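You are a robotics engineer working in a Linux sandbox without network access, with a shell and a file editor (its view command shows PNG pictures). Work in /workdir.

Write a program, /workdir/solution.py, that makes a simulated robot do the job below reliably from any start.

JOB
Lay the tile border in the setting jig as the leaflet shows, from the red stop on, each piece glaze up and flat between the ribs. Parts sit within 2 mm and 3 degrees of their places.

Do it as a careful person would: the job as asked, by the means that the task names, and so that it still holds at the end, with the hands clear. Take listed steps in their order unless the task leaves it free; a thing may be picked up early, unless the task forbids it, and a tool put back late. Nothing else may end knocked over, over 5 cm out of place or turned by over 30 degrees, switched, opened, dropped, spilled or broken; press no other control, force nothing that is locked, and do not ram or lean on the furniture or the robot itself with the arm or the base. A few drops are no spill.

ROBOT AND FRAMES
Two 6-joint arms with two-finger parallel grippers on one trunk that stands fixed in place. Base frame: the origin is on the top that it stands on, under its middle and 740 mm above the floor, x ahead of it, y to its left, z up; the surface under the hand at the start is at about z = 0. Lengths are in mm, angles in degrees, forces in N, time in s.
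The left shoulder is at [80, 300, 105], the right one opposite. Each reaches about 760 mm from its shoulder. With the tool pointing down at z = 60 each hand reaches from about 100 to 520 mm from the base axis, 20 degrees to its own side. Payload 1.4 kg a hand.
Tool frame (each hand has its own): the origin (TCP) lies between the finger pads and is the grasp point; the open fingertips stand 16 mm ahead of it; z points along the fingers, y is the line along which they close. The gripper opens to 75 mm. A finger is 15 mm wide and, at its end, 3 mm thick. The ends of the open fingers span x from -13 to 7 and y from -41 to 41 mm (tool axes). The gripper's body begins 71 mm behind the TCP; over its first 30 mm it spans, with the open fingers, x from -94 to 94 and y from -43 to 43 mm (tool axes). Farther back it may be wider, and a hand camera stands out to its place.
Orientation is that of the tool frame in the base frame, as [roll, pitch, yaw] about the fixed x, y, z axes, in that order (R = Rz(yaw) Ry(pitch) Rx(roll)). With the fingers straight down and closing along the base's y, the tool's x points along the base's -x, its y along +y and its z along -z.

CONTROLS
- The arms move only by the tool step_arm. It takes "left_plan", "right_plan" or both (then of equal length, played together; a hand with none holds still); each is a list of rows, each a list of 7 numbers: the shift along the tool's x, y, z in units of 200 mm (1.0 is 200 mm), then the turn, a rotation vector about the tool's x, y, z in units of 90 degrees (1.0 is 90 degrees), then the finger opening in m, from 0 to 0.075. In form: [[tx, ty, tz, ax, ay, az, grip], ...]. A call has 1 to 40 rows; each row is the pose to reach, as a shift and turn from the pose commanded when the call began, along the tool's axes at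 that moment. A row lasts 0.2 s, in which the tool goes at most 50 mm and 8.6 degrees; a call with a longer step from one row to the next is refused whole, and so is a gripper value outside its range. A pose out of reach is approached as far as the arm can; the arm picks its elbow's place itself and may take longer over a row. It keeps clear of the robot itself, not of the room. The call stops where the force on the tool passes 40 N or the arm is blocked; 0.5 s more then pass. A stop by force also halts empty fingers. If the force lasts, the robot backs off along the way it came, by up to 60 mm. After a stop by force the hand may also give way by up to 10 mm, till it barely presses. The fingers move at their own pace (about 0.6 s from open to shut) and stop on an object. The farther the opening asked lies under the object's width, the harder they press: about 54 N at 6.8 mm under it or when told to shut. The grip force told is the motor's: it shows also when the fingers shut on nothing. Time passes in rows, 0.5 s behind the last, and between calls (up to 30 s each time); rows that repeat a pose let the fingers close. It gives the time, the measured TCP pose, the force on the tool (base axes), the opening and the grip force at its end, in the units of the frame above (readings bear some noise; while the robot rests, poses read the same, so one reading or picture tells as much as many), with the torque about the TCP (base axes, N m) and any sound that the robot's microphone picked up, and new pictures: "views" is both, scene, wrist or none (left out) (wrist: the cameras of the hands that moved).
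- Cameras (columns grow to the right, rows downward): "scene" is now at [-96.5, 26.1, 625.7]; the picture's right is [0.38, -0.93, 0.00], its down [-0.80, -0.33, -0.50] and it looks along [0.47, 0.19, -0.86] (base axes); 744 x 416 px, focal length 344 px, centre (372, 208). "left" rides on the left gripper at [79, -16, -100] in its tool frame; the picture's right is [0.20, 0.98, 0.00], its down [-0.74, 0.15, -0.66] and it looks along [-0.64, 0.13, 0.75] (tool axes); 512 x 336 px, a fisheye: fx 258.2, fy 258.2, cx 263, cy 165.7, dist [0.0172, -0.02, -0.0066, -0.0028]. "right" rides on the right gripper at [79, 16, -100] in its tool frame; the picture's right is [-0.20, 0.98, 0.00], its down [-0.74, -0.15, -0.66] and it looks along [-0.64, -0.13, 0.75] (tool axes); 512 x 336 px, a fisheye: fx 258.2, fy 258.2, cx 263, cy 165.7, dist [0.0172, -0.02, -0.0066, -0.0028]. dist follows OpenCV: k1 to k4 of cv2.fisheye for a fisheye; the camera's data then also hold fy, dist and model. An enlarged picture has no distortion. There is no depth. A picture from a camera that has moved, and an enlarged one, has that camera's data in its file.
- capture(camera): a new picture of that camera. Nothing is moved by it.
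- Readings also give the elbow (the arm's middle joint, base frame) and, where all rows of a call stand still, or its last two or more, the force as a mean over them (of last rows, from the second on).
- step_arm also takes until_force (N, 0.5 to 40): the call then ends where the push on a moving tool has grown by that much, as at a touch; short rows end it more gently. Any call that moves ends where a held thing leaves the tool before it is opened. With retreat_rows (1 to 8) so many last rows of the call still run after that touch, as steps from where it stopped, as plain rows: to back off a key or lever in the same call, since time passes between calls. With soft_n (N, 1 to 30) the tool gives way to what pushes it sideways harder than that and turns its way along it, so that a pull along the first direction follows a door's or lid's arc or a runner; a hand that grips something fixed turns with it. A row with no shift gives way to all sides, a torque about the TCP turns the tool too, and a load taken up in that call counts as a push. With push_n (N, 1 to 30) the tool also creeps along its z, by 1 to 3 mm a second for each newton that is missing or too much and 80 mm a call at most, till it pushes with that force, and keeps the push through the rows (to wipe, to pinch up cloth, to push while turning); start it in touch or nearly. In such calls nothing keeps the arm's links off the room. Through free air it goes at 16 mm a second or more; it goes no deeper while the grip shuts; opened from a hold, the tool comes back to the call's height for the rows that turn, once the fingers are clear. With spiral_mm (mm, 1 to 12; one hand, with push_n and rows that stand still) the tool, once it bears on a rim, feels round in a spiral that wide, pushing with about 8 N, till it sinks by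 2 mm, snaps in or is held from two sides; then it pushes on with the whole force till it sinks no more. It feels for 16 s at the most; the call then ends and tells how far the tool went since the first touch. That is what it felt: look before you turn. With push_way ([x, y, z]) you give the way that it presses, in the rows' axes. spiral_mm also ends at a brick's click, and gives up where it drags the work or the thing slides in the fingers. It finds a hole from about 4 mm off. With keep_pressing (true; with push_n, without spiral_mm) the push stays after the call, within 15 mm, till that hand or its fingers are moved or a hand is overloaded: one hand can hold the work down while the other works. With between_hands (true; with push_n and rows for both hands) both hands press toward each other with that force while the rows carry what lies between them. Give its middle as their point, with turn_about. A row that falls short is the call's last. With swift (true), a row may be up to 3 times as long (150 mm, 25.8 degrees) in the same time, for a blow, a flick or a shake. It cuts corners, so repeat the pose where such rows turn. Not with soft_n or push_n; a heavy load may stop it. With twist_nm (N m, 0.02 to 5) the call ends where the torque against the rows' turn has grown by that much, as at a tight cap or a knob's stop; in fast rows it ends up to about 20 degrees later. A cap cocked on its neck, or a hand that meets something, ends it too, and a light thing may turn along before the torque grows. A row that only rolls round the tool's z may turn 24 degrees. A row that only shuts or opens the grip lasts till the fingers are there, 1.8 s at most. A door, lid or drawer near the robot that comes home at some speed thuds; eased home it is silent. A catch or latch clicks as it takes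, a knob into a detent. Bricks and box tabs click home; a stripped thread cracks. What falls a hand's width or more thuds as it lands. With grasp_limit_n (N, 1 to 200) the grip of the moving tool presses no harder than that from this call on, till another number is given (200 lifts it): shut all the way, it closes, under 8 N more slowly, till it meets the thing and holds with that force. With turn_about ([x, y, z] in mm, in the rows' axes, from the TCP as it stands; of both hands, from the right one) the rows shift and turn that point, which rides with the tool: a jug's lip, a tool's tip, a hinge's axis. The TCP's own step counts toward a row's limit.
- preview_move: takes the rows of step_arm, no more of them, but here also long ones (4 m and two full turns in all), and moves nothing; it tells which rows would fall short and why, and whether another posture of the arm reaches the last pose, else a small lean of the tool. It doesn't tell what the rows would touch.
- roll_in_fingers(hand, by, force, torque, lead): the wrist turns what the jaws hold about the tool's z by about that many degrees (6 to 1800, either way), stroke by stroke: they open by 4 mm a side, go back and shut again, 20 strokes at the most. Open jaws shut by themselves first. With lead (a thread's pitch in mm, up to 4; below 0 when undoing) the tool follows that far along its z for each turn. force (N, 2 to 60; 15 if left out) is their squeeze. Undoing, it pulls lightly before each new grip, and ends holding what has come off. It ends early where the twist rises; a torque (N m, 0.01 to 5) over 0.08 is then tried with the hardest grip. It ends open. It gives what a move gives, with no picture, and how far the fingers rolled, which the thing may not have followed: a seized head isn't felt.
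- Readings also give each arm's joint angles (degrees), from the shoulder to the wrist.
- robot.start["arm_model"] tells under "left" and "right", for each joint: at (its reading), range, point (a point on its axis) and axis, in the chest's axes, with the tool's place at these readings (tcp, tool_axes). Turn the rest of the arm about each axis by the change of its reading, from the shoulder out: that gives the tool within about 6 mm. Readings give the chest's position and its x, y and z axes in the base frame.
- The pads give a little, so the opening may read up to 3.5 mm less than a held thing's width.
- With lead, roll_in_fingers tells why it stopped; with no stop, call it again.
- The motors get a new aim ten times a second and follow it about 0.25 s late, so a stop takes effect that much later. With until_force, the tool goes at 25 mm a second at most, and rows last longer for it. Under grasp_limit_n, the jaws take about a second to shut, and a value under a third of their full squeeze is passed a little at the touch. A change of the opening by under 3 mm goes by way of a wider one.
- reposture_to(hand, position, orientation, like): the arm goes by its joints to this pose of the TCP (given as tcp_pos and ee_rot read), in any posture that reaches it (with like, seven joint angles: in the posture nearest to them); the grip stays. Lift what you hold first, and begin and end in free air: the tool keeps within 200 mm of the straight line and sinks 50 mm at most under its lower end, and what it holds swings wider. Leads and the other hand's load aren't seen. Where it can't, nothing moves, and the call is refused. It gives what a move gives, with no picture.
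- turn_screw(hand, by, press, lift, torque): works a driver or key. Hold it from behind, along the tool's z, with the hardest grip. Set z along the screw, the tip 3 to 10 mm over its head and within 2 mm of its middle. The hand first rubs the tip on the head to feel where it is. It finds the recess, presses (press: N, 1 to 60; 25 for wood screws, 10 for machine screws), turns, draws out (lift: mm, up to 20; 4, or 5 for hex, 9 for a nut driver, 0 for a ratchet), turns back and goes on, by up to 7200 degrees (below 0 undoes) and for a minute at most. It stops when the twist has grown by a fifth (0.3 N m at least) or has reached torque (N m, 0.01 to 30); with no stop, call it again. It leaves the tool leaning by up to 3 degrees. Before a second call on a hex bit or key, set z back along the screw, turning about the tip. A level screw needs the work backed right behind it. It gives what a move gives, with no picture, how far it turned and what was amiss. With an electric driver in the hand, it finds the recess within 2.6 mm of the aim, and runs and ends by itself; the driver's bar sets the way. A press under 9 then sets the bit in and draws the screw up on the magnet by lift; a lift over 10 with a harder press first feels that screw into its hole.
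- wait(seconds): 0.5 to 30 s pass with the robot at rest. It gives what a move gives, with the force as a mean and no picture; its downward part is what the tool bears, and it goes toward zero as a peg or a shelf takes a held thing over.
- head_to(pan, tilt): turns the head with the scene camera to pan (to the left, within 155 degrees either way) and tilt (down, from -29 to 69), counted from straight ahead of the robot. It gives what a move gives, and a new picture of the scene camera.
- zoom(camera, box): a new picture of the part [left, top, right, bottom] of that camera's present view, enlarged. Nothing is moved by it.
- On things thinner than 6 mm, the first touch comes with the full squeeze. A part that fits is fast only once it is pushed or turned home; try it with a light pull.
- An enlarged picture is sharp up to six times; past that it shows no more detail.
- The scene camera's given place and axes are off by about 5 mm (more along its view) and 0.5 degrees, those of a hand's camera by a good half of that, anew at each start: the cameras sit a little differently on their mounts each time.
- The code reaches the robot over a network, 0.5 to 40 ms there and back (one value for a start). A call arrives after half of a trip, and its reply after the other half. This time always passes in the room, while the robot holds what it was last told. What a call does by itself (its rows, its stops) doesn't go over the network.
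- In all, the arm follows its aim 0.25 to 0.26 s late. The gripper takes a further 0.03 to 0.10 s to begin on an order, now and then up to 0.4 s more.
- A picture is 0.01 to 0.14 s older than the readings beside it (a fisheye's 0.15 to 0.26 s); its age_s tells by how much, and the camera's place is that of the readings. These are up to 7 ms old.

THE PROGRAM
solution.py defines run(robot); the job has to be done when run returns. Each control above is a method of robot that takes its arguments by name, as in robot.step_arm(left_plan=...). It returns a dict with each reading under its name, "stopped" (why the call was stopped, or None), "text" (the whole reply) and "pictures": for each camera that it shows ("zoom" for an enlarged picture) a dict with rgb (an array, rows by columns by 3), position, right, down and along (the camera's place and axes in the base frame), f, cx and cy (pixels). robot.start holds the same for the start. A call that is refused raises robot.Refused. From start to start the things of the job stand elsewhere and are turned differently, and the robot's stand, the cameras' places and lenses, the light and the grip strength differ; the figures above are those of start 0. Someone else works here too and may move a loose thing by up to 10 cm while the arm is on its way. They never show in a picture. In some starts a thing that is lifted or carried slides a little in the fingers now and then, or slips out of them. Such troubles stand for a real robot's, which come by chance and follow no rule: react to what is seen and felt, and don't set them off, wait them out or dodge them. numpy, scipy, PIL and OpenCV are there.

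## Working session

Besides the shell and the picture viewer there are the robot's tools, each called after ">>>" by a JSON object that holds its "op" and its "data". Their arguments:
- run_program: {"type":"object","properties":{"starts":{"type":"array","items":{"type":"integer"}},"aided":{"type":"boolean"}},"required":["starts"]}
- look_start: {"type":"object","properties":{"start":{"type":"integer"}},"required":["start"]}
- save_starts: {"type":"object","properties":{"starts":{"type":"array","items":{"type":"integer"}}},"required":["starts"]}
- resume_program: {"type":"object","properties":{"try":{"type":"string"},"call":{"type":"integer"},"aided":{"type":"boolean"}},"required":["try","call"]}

Start 0 reads:
t: 0.0
left_tcp_pos: [395.9, 296.7, 112.9]
left_ee_rot: [-179.8, -1.6, 180.0]
left_ft_force: [1.2, -0.9, 0.0]
left_torque: [-0.03, 0.04, 0.02]
left_opening: 75.0
left_finger_force: 0.1
left_joint angles: [0.4, 25.7, 0.0, 75.9, 79.9, 89.8, 0.4]
left_elbow: [196.5, 296.6, 342.6]
right_tcp_pos: [398.4, -297.2, 119.9]
right_ee_rot: [179.8, -1.6, 179.9]
right_ft_force: [0.2, 0.8, -0.3]
right_torque: [0.0, 0.0, 0.01]
right_opening: 75.0
right_finger_force: 0.0
right_joint angles: [0.3, 26.4, 0.0, 73.4, 81.8, 89.8, 0.4]
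right_elbow: [198.0, -296.5, 342.7]
chest position: [-0.1, -0.1, 105.2]
chest axes: [[1.0, 0.0, 0.0], [0.0, 1.0, 0.0], [0.0, 0.0, 1.0]]
head pan, tilt: [22.3, 59.8]
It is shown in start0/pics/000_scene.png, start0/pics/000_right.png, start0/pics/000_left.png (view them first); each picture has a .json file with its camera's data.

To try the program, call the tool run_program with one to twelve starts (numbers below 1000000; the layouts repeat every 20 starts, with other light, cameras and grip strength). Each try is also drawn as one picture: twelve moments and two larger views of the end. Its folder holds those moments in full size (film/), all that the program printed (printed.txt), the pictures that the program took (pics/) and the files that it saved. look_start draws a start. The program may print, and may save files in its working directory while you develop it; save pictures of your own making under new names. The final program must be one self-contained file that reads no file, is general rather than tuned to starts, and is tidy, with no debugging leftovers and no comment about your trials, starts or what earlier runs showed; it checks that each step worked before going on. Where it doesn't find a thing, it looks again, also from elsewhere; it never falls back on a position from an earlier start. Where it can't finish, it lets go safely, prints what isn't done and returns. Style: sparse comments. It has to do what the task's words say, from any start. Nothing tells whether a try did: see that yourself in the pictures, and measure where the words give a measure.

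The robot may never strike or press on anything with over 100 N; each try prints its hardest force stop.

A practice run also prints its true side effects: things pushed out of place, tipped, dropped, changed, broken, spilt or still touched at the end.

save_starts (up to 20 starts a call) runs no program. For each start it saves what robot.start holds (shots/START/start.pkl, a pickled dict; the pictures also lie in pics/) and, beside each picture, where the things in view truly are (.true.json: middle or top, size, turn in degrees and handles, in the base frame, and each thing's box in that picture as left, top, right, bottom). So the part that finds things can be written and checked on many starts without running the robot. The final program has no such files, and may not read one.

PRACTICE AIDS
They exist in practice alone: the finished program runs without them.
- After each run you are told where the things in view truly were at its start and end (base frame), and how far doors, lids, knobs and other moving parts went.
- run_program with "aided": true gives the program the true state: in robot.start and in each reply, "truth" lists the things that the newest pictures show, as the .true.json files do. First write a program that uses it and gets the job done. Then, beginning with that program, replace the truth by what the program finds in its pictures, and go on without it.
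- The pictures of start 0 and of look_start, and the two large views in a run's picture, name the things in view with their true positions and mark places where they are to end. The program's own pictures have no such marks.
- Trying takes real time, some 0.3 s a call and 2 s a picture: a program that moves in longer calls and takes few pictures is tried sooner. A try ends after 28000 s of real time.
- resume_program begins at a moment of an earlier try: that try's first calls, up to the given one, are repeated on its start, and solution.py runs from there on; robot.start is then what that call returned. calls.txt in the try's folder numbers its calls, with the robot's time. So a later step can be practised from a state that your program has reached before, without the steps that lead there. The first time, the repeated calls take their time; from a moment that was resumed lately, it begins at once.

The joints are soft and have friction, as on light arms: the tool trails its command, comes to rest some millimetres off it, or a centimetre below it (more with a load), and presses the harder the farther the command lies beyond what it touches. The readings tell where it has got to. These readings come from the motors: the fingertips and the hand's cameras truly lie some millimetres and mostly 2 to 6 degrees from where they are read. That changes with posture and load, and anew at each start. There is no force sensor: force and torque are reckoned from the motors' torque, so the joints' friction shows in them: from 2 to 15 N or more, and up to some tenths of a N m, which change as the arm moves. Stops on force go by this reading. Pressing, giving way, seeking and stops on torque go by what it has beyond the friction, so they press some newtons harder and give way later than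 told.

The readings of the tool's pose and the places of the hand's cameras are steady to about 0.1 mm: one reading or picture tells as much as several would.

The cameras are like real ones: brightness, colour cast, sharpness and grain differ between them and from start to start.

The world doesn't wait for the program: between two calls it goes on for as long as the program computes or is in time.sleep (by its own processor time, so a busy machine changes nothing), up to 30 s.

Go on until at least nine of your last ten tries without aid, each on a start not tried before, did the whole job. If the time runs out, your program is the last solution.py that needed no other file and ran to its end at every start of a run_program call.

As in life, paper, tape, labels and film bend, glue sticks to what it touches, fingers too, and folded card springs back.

```bash
cd /workdir; ls -laR . | head -50; cat start0/pics/*.json; nproc; python3 -c "import cv2, scipy, numpy; print(cv2.__version__, scipy.__version__, numpy.__version__)"
```

```text
.:
total 16
drwxr-xr-x  4 agent agent 4096 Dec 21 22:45 .
drwxr-xr-x 22 root  root  4096 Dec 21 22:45 ..
drwxr-xr-x  2 agent agent 4096 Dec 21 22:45 pics
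drwxr-xr-x  3 agent agent 4096 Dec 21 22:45 start0

./pics:
total 8
drwxr-xr-x 2 agent agent 4096 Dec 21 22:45 .
drwxr-xr-x 4 agent agent 4096 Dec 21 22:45 ..

./start0:
total 12
drwxr-xr-x 3 agent agent 4096 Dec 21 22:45 .
drwxr-xr-x 4 agent agent 4096 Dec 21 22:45 ..
drwxr-xr-x 2 agent agent 4096 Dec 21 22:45 pics

./start0/pics:
total 1024
drwxr-xr-x 2 agent agent   4096 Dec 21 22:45 .
drwxr-xr-x 3 agent agent   4096 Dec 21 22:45 ..
-rw-r--r-- 1 agent agent    270 Jan  1  1970 000_left.json
-rw-r--r-- 1 agent agent 258442 Jan  1  1970 000_left.png
-rw-r--r-- 1 agent agent    273 Jan  1  1970 000_right.json
-rw-r--r-- 1 agent agent 255040 Jan  1  1970 000_right.png
-rw-r--r-- 1 agent agent    194 Jan  1  1970 000_scene.json
-rw-r--r-- 1 agent agent 505946 Jan  1  1970 000_scene.png
{"position": [320.1, 280.7, 214.5], "right": [-0.2036, 0.9791, 0.0017], "down": [0.7555, 0.156, 0.6363], "along": [0.6227, 0.1308, -0.7714], "f": 258.2, "cx": 263.0, "cy": 165.7, "fy": 258.2, "dist": [0.0172, -0.02, -0.0066, -0.0028], "model": "fisheye", "age_s": 0.201}{"position": [321.0, -281.7, 221.9], "right": [0.2034, 0.9791, -0.0024], "down": [0.7558, -0.1555, 0.6362], "along": [0.6225, -0.1312, -0.7716], "f": 258.2, "cx": 263.0, "cy": 165.7, "fy": 258.2, "dist": [0.0172, -0.02, -0.0066, -0.0028], "model": "fisheye", "age_s": 0.22}{"position": [-96.5, 26.1, 625.7], "right": [0.3792, -0.9253, 0.0], "down": [-0.7996, -0.3277, -0.5031], "along": [0.4656, 0.1908, -0.8642], "f": 343.8, "cx": 372.0, "cy": 208.0, "age_s": 0.042}2
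4.12.0 1.16.1 2.3.5
```

View /workdir/start0/pics/000_scene.png

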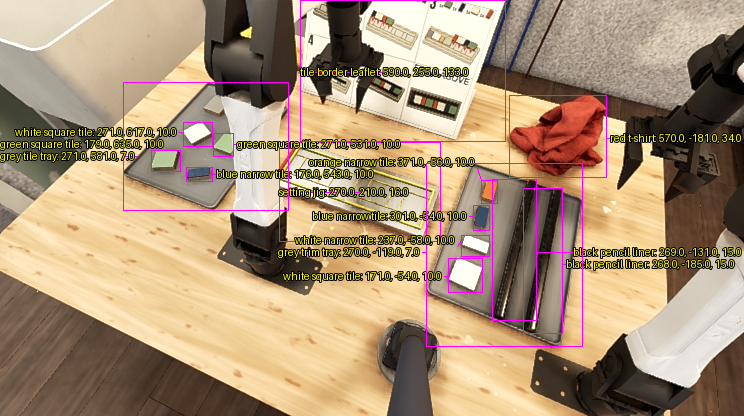

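View /workdir/start0/pics/000_left.png

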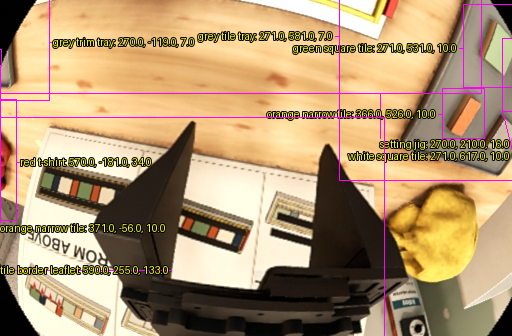

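View /workdir/start0/pics/000_right.png

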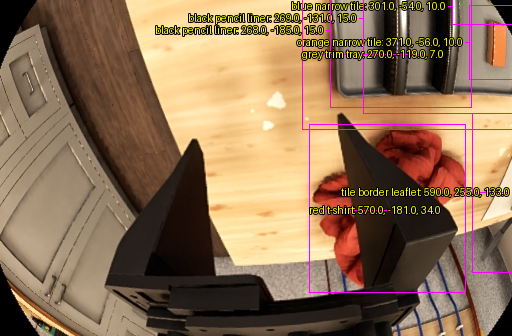

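>>> {"op": "save_starts", "data": {"starts": [0,1,2,3,4,5,6,7,8,9,10,11,12,13,14,15,16,17,18,19]}}

```text
shots/0: start.pkl, pics/000_scene.true.json, pics/000_right.true.json, pics/000_left.true.json
shots/1: start.pkl, pics/000_scene.true.json, pics/000_right.true.json, pics/000_left.true.json
shots/2: start.pkl, pics/000_scene.true.json, pics/000_right.true.json, pics/000_left.true.json
shots/3: start.pkl, pics/000_scene.true.json, pics/000_right.true.json, pics/000_left.true.json
shots/4: start.pkl, pics/000_scene.true.json, pics/000_right.true.json, pics/000_left.true.json
shots/5: start.pkl, pics/000_scene.true.json, pics/000_right.true.json, pics/000_left.true.json
shots/6: start.pkl, pics/000_scene.true.json, pics/000_right.true.json, pics/000_left.true.json
shots/7: start.pkl, pics/000_scene.true.json, pics/000_right.true.json, pics/000_left.true.json
shots/8: start.pkl, pics/000_scene.true.json, pics/000_right.true.json, pics/000_left.true.json
shots/9: start.pkl, pics/000_scene.true.json, pics/000_right.true.json, pics/000_left.true.json
shots/10: start.pkl, pics/000_scene.true.json, pics/000_right.true.json, pics/000_left.true.json
shots/11: start.pkl, pics/000_scene.true.json, pics/000_right.true.json, pics/000_left.true.json
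shots/12: start.pkl, pics/000_scene.true.json, pics/000_right.true.json, pics/000_left.true.json
shots/13: start.pkl, pics/000_scene.true.json, pics/000_right.true.json, pics/000_left.true.json
shots/14: start.pkl, pics/000_scene.true.json, pics/000_right.true.json, pics/000_left.true.json
shots/15: start.pkl, pics/000_scene.true.json, pics/000_right.true.json, pics/000_left.true.json
shots/16: start.pkl, pics/000_scene.true.json, pics/000_right.true.json, pics/000_left.true.json
shots/17: start.pkl, pics/000_scene.true.json, pics/000_right.true.json, pics/000_left.true.json
shots/18: start.pkl, pics/000_scene.true.json, pics/000_right.true.json, pics/000_left.true.json
shots/19: start.pkl, pics/000_scene.true.json, pics/000_right.true.json, pics/000_left.true.json
```

```bash
cd /workdir; ls shots/0 shots/0/pics; cat shots/0/pics/000_scene.true.json; echo; python3 -c "
import pickle
s=pickle.load(open('shots/0/start.pkl','rb'))
for k,v in s.items():
    if k=='pictures':
        for c,p in v.items(): print(c,{a:(b.shape if a=='rgb' else b) for a,b in p.items()})
    else: print(k,':',v)
"
```

```text
shots/0:
pics
start.pkl

shots/0/pics:
000_left.json
000_left.png
000_left.true.json
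000_right.json
000_right.png
000_right.true.json
000_scene.json
000_scene.png
000_scene.true.json
{"time_s": 0.0, "things": [{"name": "setting jig", "centre": [270.0, 210.0, 16.0], "size": [336.0, 124.0, 31.0], "yaw": -90.0, "tilt": 0, "foot_top_z": [0.0, 31.0], "box": [279, 142, 440, 241]}, {"name": "blue narrow tile", "centre": [176.0, 543.0, 10.0], "size": [23.0, 48.0, 12.0], "yaw": 31.0, "tilt": 0, "foot_top_z": [4.0, 16.0], "box": [186, 167, 212, 181]}, {"name": "white square tile", "centre": [271.0, 617.0, 10.0], "size": [48.0, 48.0, 12.0], "yaw": -117.0, "tilt": 0, "foot_top_z": [4.0, 16.0], "box": [183, 122, 212, 146]}, {"name": "orange narrow tile", "centre": [371.0, -56.0, 10.0], "size": [23.0, 48.0, 12.0], "yaw": -89.0, "tilt": 0, "foot_top_z": [4.0, 16.0], "box": [481, 180, 497, 203]}, {"name": "green square tile", "centre": [179.0, 635.0, 10.0], "size": [48.0, 48.0, 12.0], "yaw": 26.0, "tilt": 0, "foot_top_z": [4.0, 16.0], "box": [151, 150, 180, 171]}, {"name": "orange narrow tile", "centre": [366.0, 526.0, 10.0], "size": [23.0, 48.0, 12.0], "yaw": -92.0, "tilt": 0, "foot_top_z": [4.0, 16.0]}, {"name": "white square tile", "centre": [171.0, -54.0, 10.0], "size": [48.0, 48.0, 12.0], "yaw": -94.0, "tilt": 0, "foot_top_z": [4.0, 16.0], "box": [448, 258, 482, 292]}, {"name": "blue narrow tile", "centre": [301.0, -54.0, 10.0], "size": [23.0, 48.0, 12.0], "yaw": -87.0, "tilt": 0, "foot_top_z": [4.0, 16.0], "box": [473, 205, 489, 230]}, {"name": "green square tile", "centre": [271.0, 531.0, 10.0], "size": [48.0, 48.0, 12.0], "yaw": -91.0, "tilt": 0, "foot_top_z": [4.0, 16.0], "box": [213, 133, 233, 156]}, {"name": "black pencil liner", "centre": [269.0, -131.0, 15.0], "size": [308.0, 16.0, 22.0], "yaw": -1.0, "tilt": 0, "foot_top_z": [4.0, 26.0], "box": [492, 179,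 536, 320]}, {"name": "black pencil liner", "centre": [268.0, -185.0, 15.0], "size": [308.0, 16.0, 22.0], "yaw": -1.0, "tilt": 0, "foot_top_z": [4.0, 26.0], "box": [523, 188, 562, 333]}, {"name": "tile border leaflet", "centre": [590.0, 255.0, 133.0], "size": [420.0, 193.0, 265.0], "yaw": -91.0, "tilt": 0, "foot_top_z": [0.0, 265.0], "box": [300, 0, 505, 141]}, {"name": "red t-shirt", "centre": [570.0, -181.0, 34.0], "corners": [[545.0, -272.0, 19.0], [661.0, -206.0, 52.0], [545.0, -67.0, 6.0], [471.0, -185.0, 2.0]], "top_z": 114.0, "box": [509, 95, 606, 177]}, {"name": "grey trim tray", "centre": [270.0, -119.0, 7.0], "size": [240.0, 320.0, 13.0], "yaw": -91.0, "tilt": 0, "foot_top_z": [0.0, 13.0], "box": [426, 163, 582, 346]}, {"name": "white narrow tile", "centre": [237.0, -58.0, 10.0], "size": [23.0, 48.0, 12.0], "yaw": -1.0, "tilt": 0, "foot_top_z": [4.0, 16.0], "box": [461, 235, 489, 256]}, {"name": "grey tile tray", "centre": [271.0, 581.0, 7.0], "size": [240.0, 320.0, 13.0], "yaw": -90.0, "tilt": 0, "foot_top_z": [0.0, 13.0], "box": [123, 82, 288, 210]}]}
stopped : None
text : t: 0.0
left_tcp_pos: [395.9, 296.7, 112.9]
left_ee_rot: [-179.8, -1.6, 180.0]
left_ft_force: [1.2, -0.9, 0.0]
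left_torque: [-0.03, 0.04, 0.02]
left_opening: 75.0
left_finger_force: 0.1
left_joint angles: [0.4, 25.7, 0.0, 75.9, 79.9, 89.8, 0.4]
left_elbow: [196.5, 296.6, 342.6]
right_tcp_pos: [398.4, -297.2, 119.9]
right_ee_rot: [179.8, -1.6, 179.9]
right_ft_force: [0.2, 0.8, -0.3]
right_torque: [0.0, 0.0, 0.01]
right_opening: 75.0
right_finger_force: 0.0
right_joint angles: [0.3, 26.4, 0.0, 73.4, 81.8, 89.8, 0.4]
right_elbow: [198.0, -296.5, 342.7]
chest position: [-0.1, -0.1, 105.2]
chest axes: [[1.0, 0.0, 0.0], [0.0, 1.0, 0.0], [0.0, 0.0, 1.0]]
head pan, tilt: [22.3, 59.8]
t : 0.0
left_tcp_pos : [395.9, 296.7, 112.9]
left_ee_rot : [-179.8, -1.6, 180.0]
left_ft_force : [1.2, -0.9, 0.0]
left_torque : [-0.03, 0.04, 0.02]
left_opening : 75.0
left_finger_force : 0.1
left_joint angles : [0.4, 25.7, 0.0, 75.9, 79.9, 89.8, 0.4]
left_elbow : [196.5, 296.6, 342.6]
right_tcp_pos : [398.4, -297.2, 119.9]
right_ee_rot : [179.8, -1.6, 179.9]
right_ft_force : [0.2, 0.8, -0.3]
right_torque : [0.0, 0.0, 0.01]
right_opening : 75.0
right_finger_force : 0.0
right_joint angles : [0.3, 26.4, 0.0, 73.4, 81.8, 89.8, 0.4]
right_elbow : [198.0, -296.5, 342.7]
chest position : [-0.1, -0.1, 105.2]
chest axes : [[1.0, 0.0, 0.0], [0.0, 1.0, 0.0], [0.0, 0.0, 1.0]]
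head pan, tilt : [22.3, 59.8]
scene {'position': array([-96.5,  26.1, 625.7]), 'right': array([ 0.3792, -0.9253,  0.    ]), 'down': array([-0.7996, -0.3277, -0.5031]), 'along': array([ 0.4656,  0.1908, -0.8642]), 'f': 343.8, 'cx': 372.0, 'cy': 208.0, 'age_s': 0.042, 'rgb': (416, 744, 3)}
right {'position': array([ 321. , -281.7,  221.9]), 'right': array([ 0.2034,  0.9791, -0.0024]), 'down': array([ 0.7558, -0.1555,  0.6362]), 'along': array([ 0.6225, -0.1312, -0.7716]), 'f': 258.2, 'cx': 263.0, 'cy': 165.7, 'fy': 258.2, 'dist': array([ 0.0172, -0.02  , -0.0066, -0.0028]), 'model': 'fisheye', 'age_s': 0.22, 'rgb': (336, 512, 3)}
left {'position': array([320.1, 280.7, 214.5]), 'right': array([-0.2036,  0.9791,  0.0017]), 'down': array([0.7555, 0.156 , 0.6363]), 'along': array([ 0.6227,  0.1308, -0.7714]), 'f': 258.2, 'cx': 263.0, 'cy': 165.7, 'fy': 258.2, 'dist': array([ 0.0172, -0.02  , -0.0066, -0.0028]), 'model': 'fisheye', 'age_s': 0.201, 'rgb': (336, 512, 3)}
arm_model : {'left': {'at': [0.38, 25.75, 0.0, 75.94, 79.91, 89.8, 0.38], 'range': [[-148.0, 173.0], [-88.0, 118.0], [0.0, 0.0], [2.0, 175.0], [-88.0, 88.0], [2.0, 178.0], [-118.0, 118.0]], 'point': [[60.0, 300.0, -40.9], [80.0, 299.8, 0.0], [80.0, 299.8, 0.0], [194.7, 299.1, 237.8], [446.7, 297.4, 247.0], [484.2, 297.2, 171.9], [443.7, 297.3, 137.7]], 'axis': [[0.0, 0.0, -1.0], [0.0067, 1.0, 0.0], [0.0, 0.0, 0.0], [0.0067, 1.0, 0.0], [0.0067, 1.0, 0.0], [0.9996, -0.0067, -0.0279], [0.0279, 0.0033, 0.9996]], 'slides': [False, False, False, False, False, False, False], 'tcp': [396.0, 296.9, 8.0], 'tool_axes': [[-0.9996, 0.0, 0.0279], [-0.0001, 1.0, -0.0033], [-0.0279, -0.0033, -0.9996]]}, 'right': {'at': [0.32, 26.39, 0.0, 73.4, 81.81, 89.78, 0.4], 'range': [[-148.0, 173.0], [-88.0, 118.0], [0.0, 0.0], [2.0, 175.0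], [-88.0, 88.0], [2.0, 178.0], [-118.0, 118.0]], 'point': [[60.0, -300.0, -40.9], [80.0, -299.9, 0.0], [80.0, -299.9, 0.0], [197.3, -299.2, 236.5], [449.0, -297.8, 254.0], [486.4, -297.6, 178.9], [445.9, -297.7, 144.7]], 'axis': [[0.0, 0.0, 1.0], [-0.0056, 1.0, 0.0], [0.0, 0.0, 0.0], [-0.0056, 1.0, 0.0], [-0.0056, 1.0, 0.0], [-0.9996, -0.0056, 0.0279], [-0.0279, 0.0036, -0.9996]], 'slides': [False, False, False, False, False, False, False], 'tcp': [398.3, -297.2, 15.0], 'tool_axes': [[-0.9996, 0.0013, 0.0279], [0.0014, 1.0, 0.0036], [-0.0279, 0.0036, -0.9996]]}}
```

```bash
cd /workdir; mkdir -p v; python3 -c "
from PIL import Image
import pickle
for g in range(4):
    W=Image.new('RGB',(744*2,416*3))
    for i in range(5):
        s=pickle.load(open(f'shots/{g*5+i}/start.pkl','rb'))
        W.paste(Image.fromarray(s['pictures']['scene']['rgb']),((i%2)*744,(i//2)*416))
    W.save(f'v/scenes{g}.png')
"
```

```text
(no output)
```

View /workdir/v/scenes0.png

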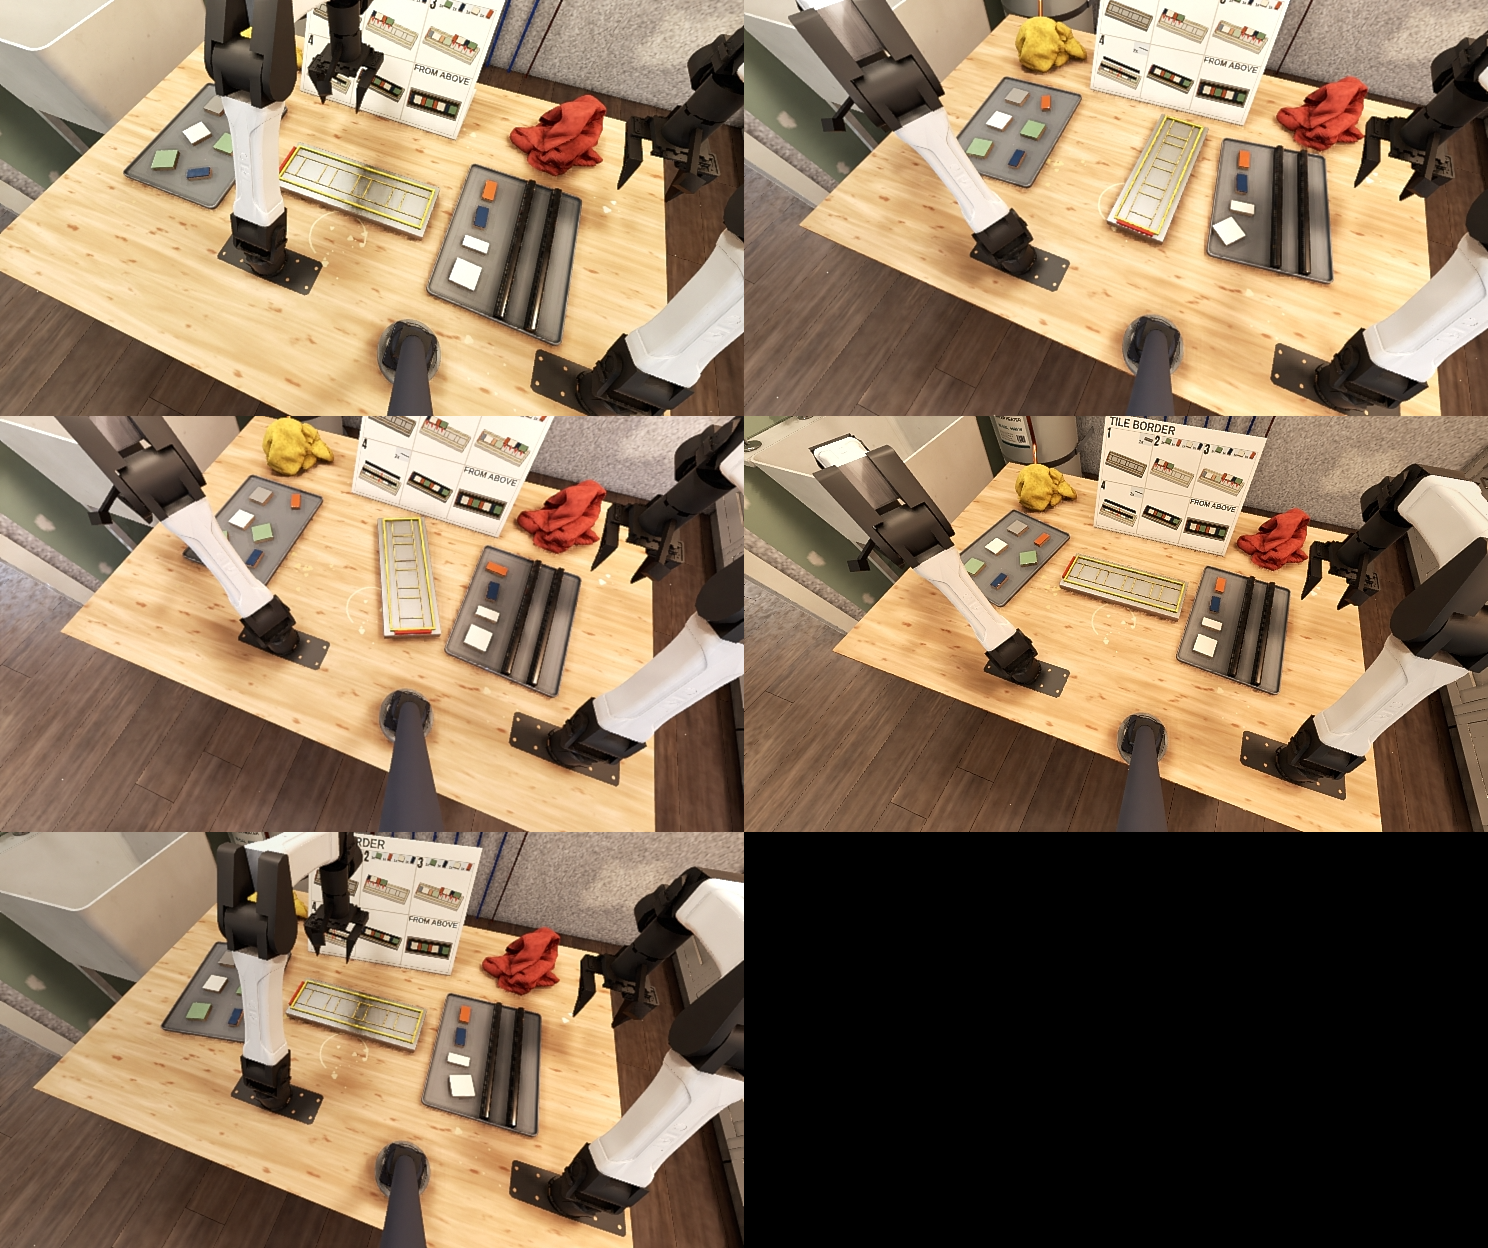

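View /workdir/v/scenes1.png

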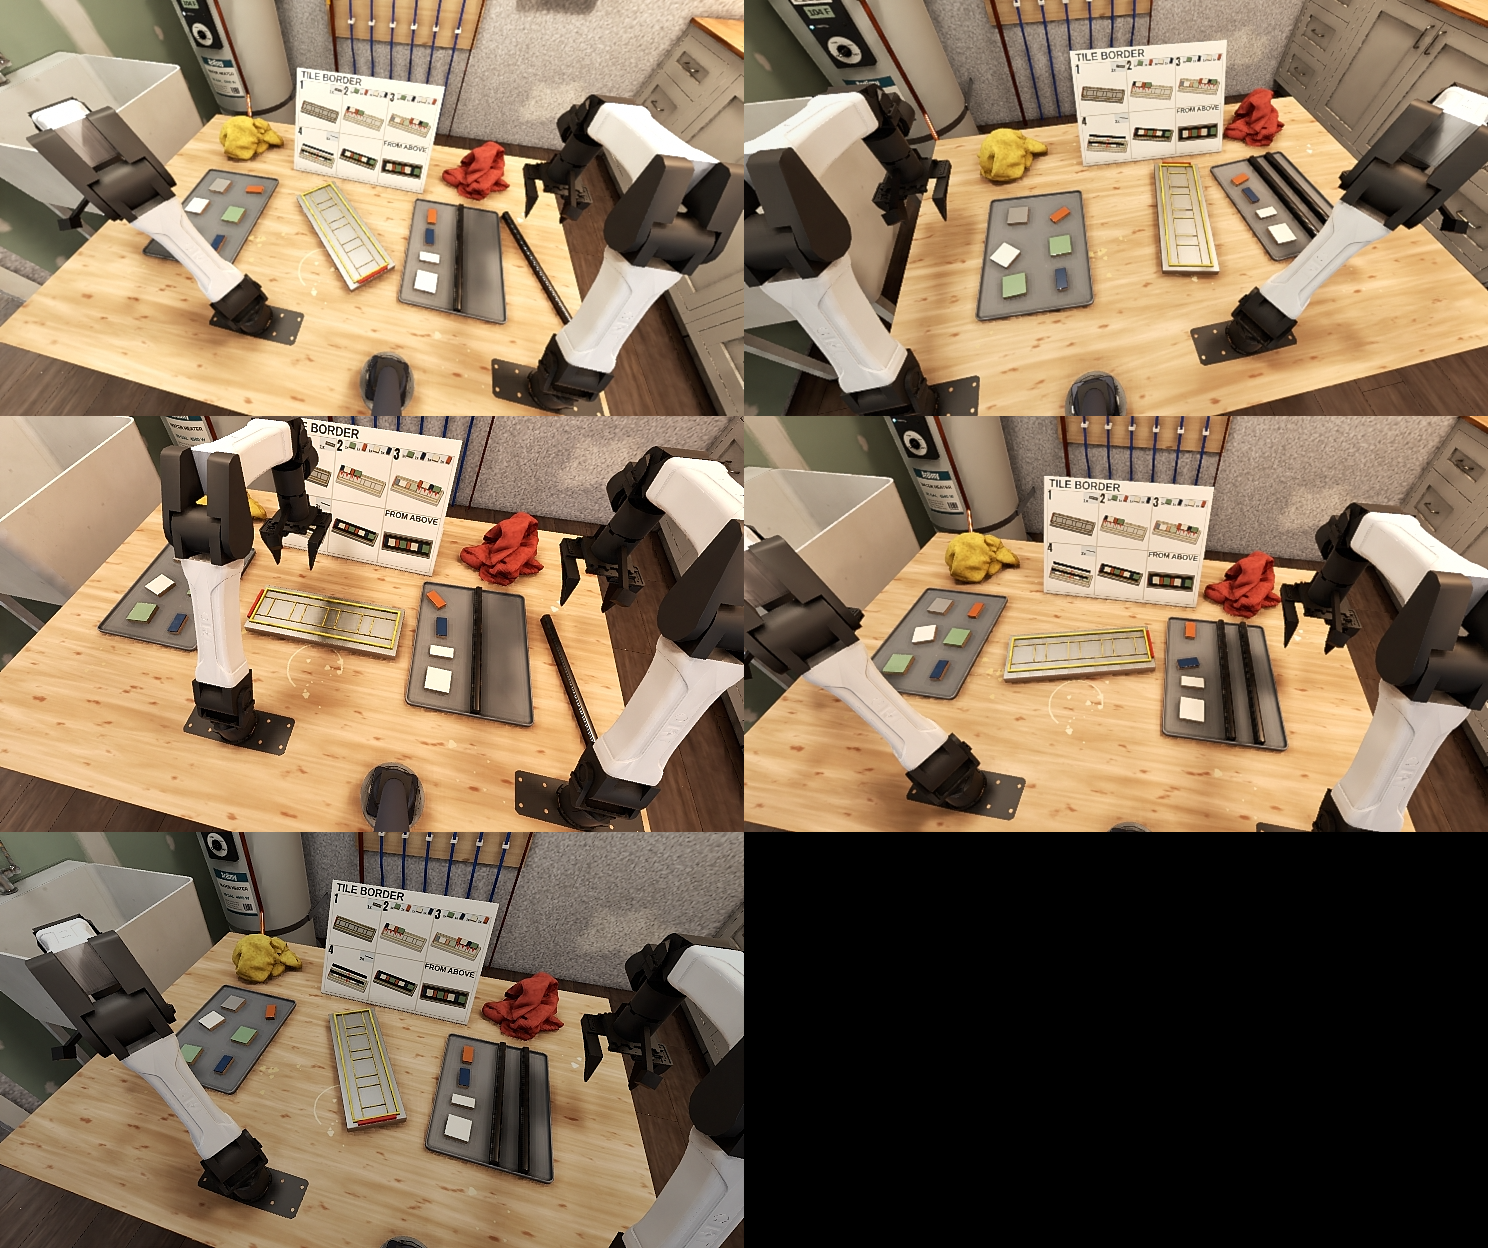

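```bash
cd /workdir; python3 -c "
import json,pickle
for i in range(20):
    T={}
    for c in ('scene','left','right'):
        for t in json.load(open(f'shots/{i}/pics/000_{c}.true.json'))['things']:
            T[(t['name'],tuple(t['centre']))]=t
    s=pickle.load(open(f'shots/{i}/start.pkl','rb'))
    print('==',i, s['head pan, tilt'], s['pictures']['scene']['f'], s['left_tcp_pos'], s['right_tcp_pos'])
    print('; '.join(f\"{t['name'].replace(' tile','')} {[int(x) for x in t['centre']]} {t.get('yaw')}\"+(f\" sz{t.get('size')}\" if ('jig' in t['name'] or 'liner' in t['name']) else '')+(f\" tilt{t['tilt']}\" if t.get('tilt') else '') for k,t in sorted(T.items())))
"
```

```text
== 0 [22.3, 59.8] 343.8 [395.9, 296.7, 112.9] [398.4, -297.2, 119.9]
black pencil liner [268, -185, 15] -1.0 sz[308.0, 16.0, 22.0]; black pencil liner [269, -131, 15] -1.0 sz[308.0, 16.0, 22.0]; blue narrow [176, 543, 10] 31.0; blue narrow [301, -54, 10] -87.0; green square [179, 635, 10] 26.0; green square [271, 531, 10] -91.0; grey tray [271, 581, 7] -90.0; grey trim tray [270, -119, 7] -91.0; orange narrow [366, 526, 10] -92.0; orange narrow [371, -56, 10] -89.0; red t-shirt [570, -181, 34] None; setting jig [270, 210, 16] -90.0 sz[336.0, 124.0, 31.0]; tile border leaflet [590, 255, 133] -91.0; white narrow [237, -58, 10] -1.0; white square [171, -54, 10] -94.0; white square [271, 617, 10] -117.0
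== 1 [21.8, 59.5] 330.3 [187.7, 627.8, 114.1] [397.1, -297.1, 122.2]
black pencil liner [380, -156, 15] 7.0 sz[308.0, 16.0, 22.0]; black pencil liner [387, -210, 15] 7.0 sz[308.0, 16.0, 22.0]; blue narrow [275, 430, 10] -84.0; blue narrow [400, -76, 10] -79.0; green square [270, 530, 10] -82.0; green square [369, 440, 10] -88.0; grey square [460, 539, 10] -90.0; grey tray [367, 490, 7] -87.0; grey trim tray [379, -144, 7] -83.0; orange narrow [467, 456, 10] -62.0; orange narrow [470, -67, 10] -81.0; red t-shirt [670, -231, 34] None; setting jig [363, 100, 16] -2.0 sz[336.0, 124.0, 31.0]; white narrow [338, -89, 10] 7.0; white square [271, -74, 10] 48.0; white square [365, 535, 10] -91.0
== 2 [21.8, 64.5] 301.7 [187.1, 627.3, 116.9] [398.2, -296.9, 124.4]
black pencil liner [307, -230, 15] -4.0 sz[308.0, 16.0, 22.0]; black pencil liner [311, -176, 15] -4.0 sz[308.0, 16.0, 22.0]; blue narrow [228, 469, 10] -89.0; blue narrow [346, -101, 10] -90.0; green square [244, 585, 10] -145.0; green square [306, 492, 10] 38.0; grey square [422, 563, 10] -95.0; grey tray [325, 521, 7] -92.0; grey trim tray [312, -164, 7] -94.0; orange narrow [412, -97, 10] -7.0; orange narrow [437, 462, 10] 115.0; red t-shirt [620, -231, 34] None; setting jig [323, 105, 16] 23.0 sz[336.0, 124.0, 31.0]; white narrow [282, -102, 10] -4.0; white square [216, -95, 10] -97.0; white square [327, 566, 10] -96.0
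== 3 [19.3, 59.7] 279.2 [186.5, 625.2, 113.5] [397.3, -297.1, 121.2]
black pencil liner [352, -219, 15] -3.0 sz[308.0, 16.0, 22.0]; black pencil liner [355, -165, 15] -3.0 sz[308.0, 16.0, 22.0]; blue narrow [271, 496, 10] -99.0; blue narrow [389, -90, 10] -89.0; green square [292, 594, 10] -97.0; green square [373, 459, 10] 32.0; grey square [478, 554, 10] -105.0; grey tray [375, 530, 7] -102.0; grey trim tray [356, -153, 7] -93.0; orange narrow [457, 456, 10] -104.0; orange narrow [459, -93, 10] -91.0; red t-shirt [670, -231, 34] None; setting jig [370, 160, 16] -90.0 sz[336.0, 124.0, 31.0]; white narrow [325, -91, 10] -3.0; white square [259, -86, 10] -96.0; white square [385, 574, 10] -106.0
== 4 [19.3, 59.0] 295.6 [397.9, 297.4, 113.7] [397.9, -296.9, 120.1]
black pencil liner [306, -130, 15] 1.0 sz[308.0, 16.0, 22.0]; black pencil liner [307, -184, 15] 1.0 sz[308.0, 16.0, 22.0]; blue narrow [210, 495, 10] -78.0; blue narrow [334, -52, 10] -85.0; green square [195, 593, 10] -76.0; green square [304, 514, 10] -82.0; grey tray [296, 563, 7] -81.0; grey trim tray [305, -118, 7] -89.0; orange narrow [398, 524, 10] -83.0; orange narrow [404, -51, 10] -87.0; red t-shirt [620, -181, 34] None; setting jig [320, 210, 16] -90.0 sz[336.0, 124.0, 31.0]; tile border leaflet [606, 227, 133] -85.0; white narrow [270, -59, 10] 1.0; white square [209, -77, 10] 110.0; white square [289, 608, 10] -85.0
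== 5 [12.4, 50.9] 283.7 [187.3, 627.5, 113.5] [396.5, -296.9, 121.8]
black pencil liner [325, -127, 15] 0.0 sz[308.0, 16.0, 22.0]; black pencil liner [340, -309, 11] -158.0 sz[308.0, 16.0, 22.0]; blue narrow [212, 486, 10] -86.0; blue narrow [355, -50, 10] -86.0; green square [210, 586, 10] -84.0; green square [307, 493, 10] -90.0; grey square [400, 590, 10] -92.0; grey tray [306, 543, 7] -89.0; grey trim tray [325, -115, 7] -90.0; orange narrow [408, 481, 10] -170.0; orange narrow [425, -50, 10] -88.0; red t-shirt [620, -181, 34] None; setting jig [326, 185, 16] 44.0 sz[336.0, 124.0, 31.0]; white narrow [291, -55, 10] 0.0; white square [225, -53, 10] -93.0; white square [313, 610, 10] -179.0
== 6 [-11.7, 50.9] 312.0 [395.4, 297.2, 113.6] [186.9, -628.1, 120.3]
black pencil liner [367, -557, 15] 5.0 sz[308.0, 16.0, 22.0]; black pencil liner [372, -611, 15] 5.0 sz[308.0, 16.0, 22.0]; blue narrow [249, 36, 10] -90.0; blue narrow [389, -477, 10] -81.0; green square [254, 136, 10] -88.0; green square [334, 31, 10] 0.0; grey square [443, 127, 10] -96.0; grey tray [346, 86, 7] -93.0; grey trim tray [366, -545, 7] -85.0; orange narrow [424, 23, 10] 33.0; orange narrow [449, -476, 10] 20.0; setting jig [370, -280, 16] 167.0 sz[336.0, 124.0, 31.0]; white narrow [326, -489, 10] 5.0; white square [260, -493, 10] -88.0; white square [333, 156, 10] 49.0; yellow t-shirt [660, 151, 34] None
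== 7 [12.1, 55.4] 338.8 [398.0, 296.7, 101.7] [397.9, -296.9, 120.7]
black pencil liner [289, -305, 11] 14.0 sz[308.0, 16.0, 22.0]; black pencil liner [331, -121, 15] 2.0 sz[308.0, 16.0, 22.0]; blue narrow [239, 530, 10] 95.0; blue narrow [359, -44, 10] -84.0; green square [248, 624, 10] -85.0; green square [343, 528, 10] -91.0; grey tray [343, 578, 7] -90.0; grey trim tray [331, -109, 7] -88.0; orange narrow [433, -23, 10] -47.0; orange narrow [438, 523, 10] -92.0; red t-shirt [620, -181, 34] None; setting jig [320, 210, 16] -90.0 sz[336.0, 124.0, 31.0]; tile border leaflet [620, 200, 133] -93.0; white narrow [295, -50, 10] 2.0; white square [229, -50, 10] -91.0; white square [331, 631, 10] -21.0
== 8 [9.5, 48.3] 334.2 [188.4, 627.6, 113.9] [397.7, -296.9, 121.4]
black pencil liner [380, -160, 15] 2.0 sz[308.0, 16.0, 22.0]; black pencil liner [382, -214, 15] 2.0 sz[308.0, 16.0, 22.0]; blue narrow [281, 472, 10] -86.0; blue narrow [394, -79, 10] 18.0; green square [279, 572, 10] -84.0; green square [376, 478, 10] -90.0; grey square [469, 575, 10] -92.0; grey tray [375, 528, 7] -89.0; grey trim tray [380, -148, 7] -88.0; orange narrow [471, 475, 10] -91.0; orange narrow [497, -82, 10] -91.0; red t-shirt [670, -231, 34] None; setting jig [381, 171, 16] 105.0 sz[336.0, 124.0, 31.0]; white narrow [344, -89, 10] 2.0; white square [278, -89, 10] -91.0; white square [371, 562, 10] 21.0
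== 9 [17.2, 48.5] 335.6 [187.6, 628.2, 114.3] [397.6, -297.5, 121.7]
black pencil liner [375, -177, 15] 0.0 sz[308.0, 16.0, 22.0]; black pencil liner [375, -123, 15] 0.0 sz[308.0, 16.0, 22.0]; blue narrow [279, 502, 10] -88.0; blue narrow [405, -46, 10] -86.0; green square [282, 602, 10] -86.0; green square [374, 504, 10] -92.0; grey square [472, 597, 10] -94.0; grey tray [376, 554, 7] -91.0; grey trim tray [375, -111, 7] -90.0; orange narrow [472, 481, 10] -68.0; orange narrow [475, -46, 10] -88.0; red t-shirt [670, -181, 34] None; setting jig [382, 190, 16] 28.0 sz[336.0, 124.0, 31.0]; white narrow [341, -51, 10] 0.0; white square [275, -49, 10] -93.0; white square [397, 615, 10] 70.0
== 10 [19.3, 59.4] 308.8 [158.6, 541.0, 127.3] [399.2, -297.7, 127.4]
black pencil liner [356, -220, 15] -5.0 sz[308.0, 16.0, 22.0]; black pencil liner [361, -166, 15] -5.0 sz[308.0, 16.0, 22.0]; blue narrow [251, 471, 10] -86.0; blue narrow [398, -92, 10] -91.0; green square [248, 571, 10] -84.0; green square [359, 452, 10] -31.0; grey square [438, 575, 10] -92.0; grey tray [345, 528, 7] -89.0; grey trim tray [362, -154, 7] -95.0; orange narrow [441, 475, 10] -91.0; orange narrow [470, -83, 10] 164.0; red t-shirt [670, -231, 34] None; setting jig [387, 175, 16] 70.0 sz[336.0, 124.0, 31.0]; white narrow [334, -91, 10] -5.0; white square [268, -83, 10] -98.0; white square [349, 594, 10] 84.0
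== 11 [13.2, 48.8] 307.8 [186.8, 627.5, 112.7] [398.1, -297.1, 120.7]
black pencil liner [372, -228, 15] -1.0 sz[308.0, 16.0, 22.0]; black pencil liner [374, -174, 15] -1.0 sz[308.0, 16.0, 22.0]; blue narrow [267, 436, 10] -93.0; blue narrow [405, -98, 10] -87.0; green square [277, 536, 10] -91.0; green square [362, 432, 10] -97.0; grey square [466, 516, 10] -99.0; grey tray [367, 481, 7] -96.0; grey trim tray [374, -162, 7] -91.0; orange narrow [456, 417, 10] -98.0; orange narrow [475, -99, 10] -89.0; red t-shirt [670, -231, 34] None; setting jig [370, 160, 16] -90.0 sz[336.0, 124.0, 31.0]; white narrow [341, -101, 10] -1.0; white square [275, -98, 10] -94.0; white square [364, 544, 10] 46.0
== 12 [17.2, 46.8] 274.5 [186.3, 627.1, 117.7] [398.5, -296.9, 120.4]
black pencil liner [363, -328, 11] 177.0 sz[308.0, 16.0, 22.0]; black pencil liner [364, -175, 15] 1.0 sz[308.0, 16.0, 22.0]; blue narrow [252, 450, 10] -102.0; blue narrow [391, -115, 10] -73.0; green square [278, 546, 10] -100.0; green square [361, 426, 10] 128.0; grey square [461, 496, 10] -108.0; grey tray [358, 478, 7] -105.0; grey trim tray [363, -163, 7] -89.0; orange narrow [435, 400, 10] -107.0; orange narrow [463, -97, 10] -87.0; red t-shirt [670, -231, 34] None; setting jig [358, 181, 16] 160.0 sz[336.0, 124.0, 31.0]; white narrow [329, -104, 10] 1.0; white square [263, -102, 10] -92.0; white square [375, 534, 10] -42.0
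== 13 [37.5, 57.3] 253.8 [396.4, 296.6, 111.8] [398.3, -296.8, 119.0]
black pencil liner [275, -181, 15] 0.0 sz[308.0, 16.0, 22.0]; black pencil liner [275, -127, 15] 0.0 sz[308.0, 16.0, 22.0]; blue narrow [183, 498, 10] -86.0; blue narrow [305, -50, 10] -86.0; green square [181, 598, 10] -84.0; green square [278, 505, 10] -90.0; grey tray [277, 555, 7] -89.0; grey trim tray [275, -115, 7] -90.0; orange narrow [373, 501, 10] -91.0; orange narrow [375, -50, 10] -88.0; red t-shirt [570, -181, 34] None; setting jig [270, 210, 16] -90.0 sz[336.0, 124.0, 31.0]; tile border leaflet [572, 211, 133] -94.0; white narrow [241, -55, 10] 0.0; white square [175, -53, 10] -93.0; white square [276, 600, 10] -93.0
== 14 [18.7, 58.2] 288.8 [394.9, 297.0, 114.0] [397.9, -296.9, 120.7]
black pencil liner [384, -162, 15] 8.0 sz[308.0, 16.0, 22.0]; black pencil liner [391, -215, 15] 8.0 sz[308.0, 16.0, 22.0]; blue narrow [237, 473, 10] -99.0; blue narrow [394, -64, 10] -82.0; green square [257, 571, 10] -97.0; green square [342, 429, 10] 31.0; grey square [443, 533, 10] -105.0; grey tray [341, 508, 7] -102.0; grey trim tray [382, -150, 7] -82.0; orange narrow [423, 435, 10] -104.0; orange narrow [472, -72, 10] -80.0; red t-shirt [670, -231, 34] None; setting jig [379, 174, 16] 38.0 sz[336.0, 124.0, 31.0]; white narrow [340, -95, 10] 8.0; white square [274, -102, 10] -85.0; white square [350, 552, 10] -106.0
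== 15 [12.6, 57.2] 307.8 [185.7, 625.1, 109.9] [397.8, -297.3, 120.8]
black pencil liner [362, -165, 15] 4.0 sz[308.0, 16.0, 22.0]; black pencil liner [365, -259, 15] 3.0 sz[308.0, 16.0, 22.0]; blue narrow [245, 448, 10] -149.0; blue narrow [387, -86, 10] -82.0; green square [251, 557, 10] -80.0; green square [354, 471, 10] -86.0; grey square [441, 573, 10] -88.0; grey tray [350, 520, 7] -85.0; grey trim tray [361, -153, 7] -86.0; orange narrow [449, 474, 10] -87.0; orange narrow [457, -82, 10] -84.0; red t-shirt [670, -231, 34] None; setting jig [370, 160, 16] -90.0 sz[336.0, 124.0, 31.0]; white narrow [324, -96, 10] 4.0; white square [261, -116, 10] -116.0; white square [329, 562, 10] -119.0
== 16 [33.3, 64.2] 301.8 [397.0, 296.5, 105.9] [397.7, -296.9, 118.7]
black pencil liner [325, -181, 15] 0.0 sz[308.0, 16.0, 22.0]; black pencil liner [325, -127, 15] 0.0 sz[308.0, 16.0, 22.0]; blue narrow [224, 509, 10] -92.0; blue narrow [355, -50, 10] -86.0; green square [216, 616, 10] -139.0; green square [309, 498, 10] -73.0; grey tray [323, 555, 7] -95.0; grey trim tray [325, -115, 7] -90.0; orange narrow [413, 491, 10] -97.0; orange narrow [425, -50, 10] -88.0; red t-shirt [620, -181, 34] None; setting jig [320, 210, 16] -90.0 sz[336.0, 124.0, 31.0]; tile border leaflet [637, 205, 133] -91.0; white narrow [291, -55, 10] 0.0; white square [225, -53, 10] -93.0; white square [338, 620, 10] -131.0
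== 17 [17.6, 52.0] 274.2 [187.1, 627.8, 113.2] [397.7, -296.9, 121.1]
black pencil liner [325, -127, 15] 0.0 sz[308.0, 16.0, 22.0]; black pencil liner [327, -277, 11] 5.0 sz[308.0, 16.0, 22.0]; blue narrow [204, 506, 10] -94.0; blue narrow [360, -32, 10] 40.0; green square [216, 605, 10] -92.0; green square [299, 499, 10] -98.0; grey square [405, 582, 10] -100.0; grey tray [305, 549, 7] -97.0; grey trim tray [325, -115, 7] -90.0; orange narrow [393, 482, 10] -99.0; orange narrow [425, -50, 10] -88.0; red t-shirt [620, -181, 34] None; setting jig [306, 195, 16] -2.0 sz[336.0, 124.0, 31.0]; white narrow [291, -55, 10] 0.0; white square [225, -53, 10] -93.0; white square [302, 574, 10] -95.0
== 18 [23.7, 61.5] 276.5 [187.8, 627.9, 112.8] [397.6, -297.7, 120.2]
black pencil liner [371, -221, 15] 0.0 sz[308.0, 16.0, 22.0]; black pencil liner [371, -167, 15] 0.0 sz[308.0, 16.0, 22.0]; blue narrow [243, 462, 10] 168.0; blue narrow [400, -89, 10] -86.0; green square [241, 555, 10] -76.0; green square [351, 477, 10] -82.0; grey square [429, 586, 10] -84.0; grey tray [343, 526, 7] -81.0; grey trim tray [370, -155, 7] -90.0; orange narrow [447, 507, 10] 171.0; orange narrow [470, -89, 10] -88.0; red t-shirt [670, -231, 34] None; setting jig [370, 160, 16] -90.0 sz[336.0, 124.0, 31.0]; white narrow [336, -95, 10] 0.0; white square [270, -93, 10] -93.0; white square [335, 570, 10] -85.0
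== 19 [-5.8, 60.3] 254.5 [397.7, 297.3, 112.0] [397.8, -296.9, 118.6]
black pencil liner [313, -409, 11] -20.0 sz[308.0, 16.0, 22.0]; black pencil liner [333, -201, 15] 3.0 sz[308.0, 16.0, 22.0]; blue narrow [198, 395, 10] -96.0; blue narrow [359, -122, 10] -83.0; green square [213, 494, 10] -94.0; green square [308, 401, 10] 37.0; grey square [401, 466, 10] -102.0; grey tray [300, 435, 7] -99.0; grey trim tray [333, -189, 7] -87.0; orange narrow [385, 382, 10] 52.0; orange narrow [429, -118, 10] -85.0; red t-shirt [620, -281, 34] None; setting jig [326, 82, 16] -1.0 sz[336.0, 124.0, 31.0]; white narrow [295, -131, 10] 3.0; white square [229, -132, 10] -90.0; white square [307, 480, 10] -103.0
```

```bash
cd /workdir; python3 -c "
from PIL import Image
import pickle
W=Image.new('RGB',(558*3,312*4))
for k,i in enumerate(range(10,20)):
    s=pickle.load(open(f'shots/{i}/start.pkl','rb'))
    W.paste(Image.fromarray(s['pictures']['scene']['rgb']).resize((558,312),Image.LANCZOS),((k%3)*558,(k//3)*312))
W.save(f'v/scenes2.png')
"
cat > solution.py <<'E'
import numpy as np, pickle
def proj(p,X):
    d=np.array(X)-p['position']
    return p['cx']+p['f']*d@p['right']/(d@p['along']), p['cy']+p['f']*d@p['down']/(d@p['along'])
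def run(robot):
    print([m for m in dir(robot) if not m.startswith('_')])
    r=robot.head_to(pan=15,tilt=40)
    print(r['text'])
    print(r.get('truth'))
    p=r['pictures']['scene']
    for t in r['truth']:
        if 'leaflet' in t['name'] and 'box' in t:
            l,tp,rr,b=t['box']
            z=robot.zoom(camera='scene',box=[l,tp,rr,b]); print(z['text']); print({k:(v.shape if k=='rgb' else v) for k,v in z['pictures']['zoom'].items()})
E
```

```text
(no output)
```

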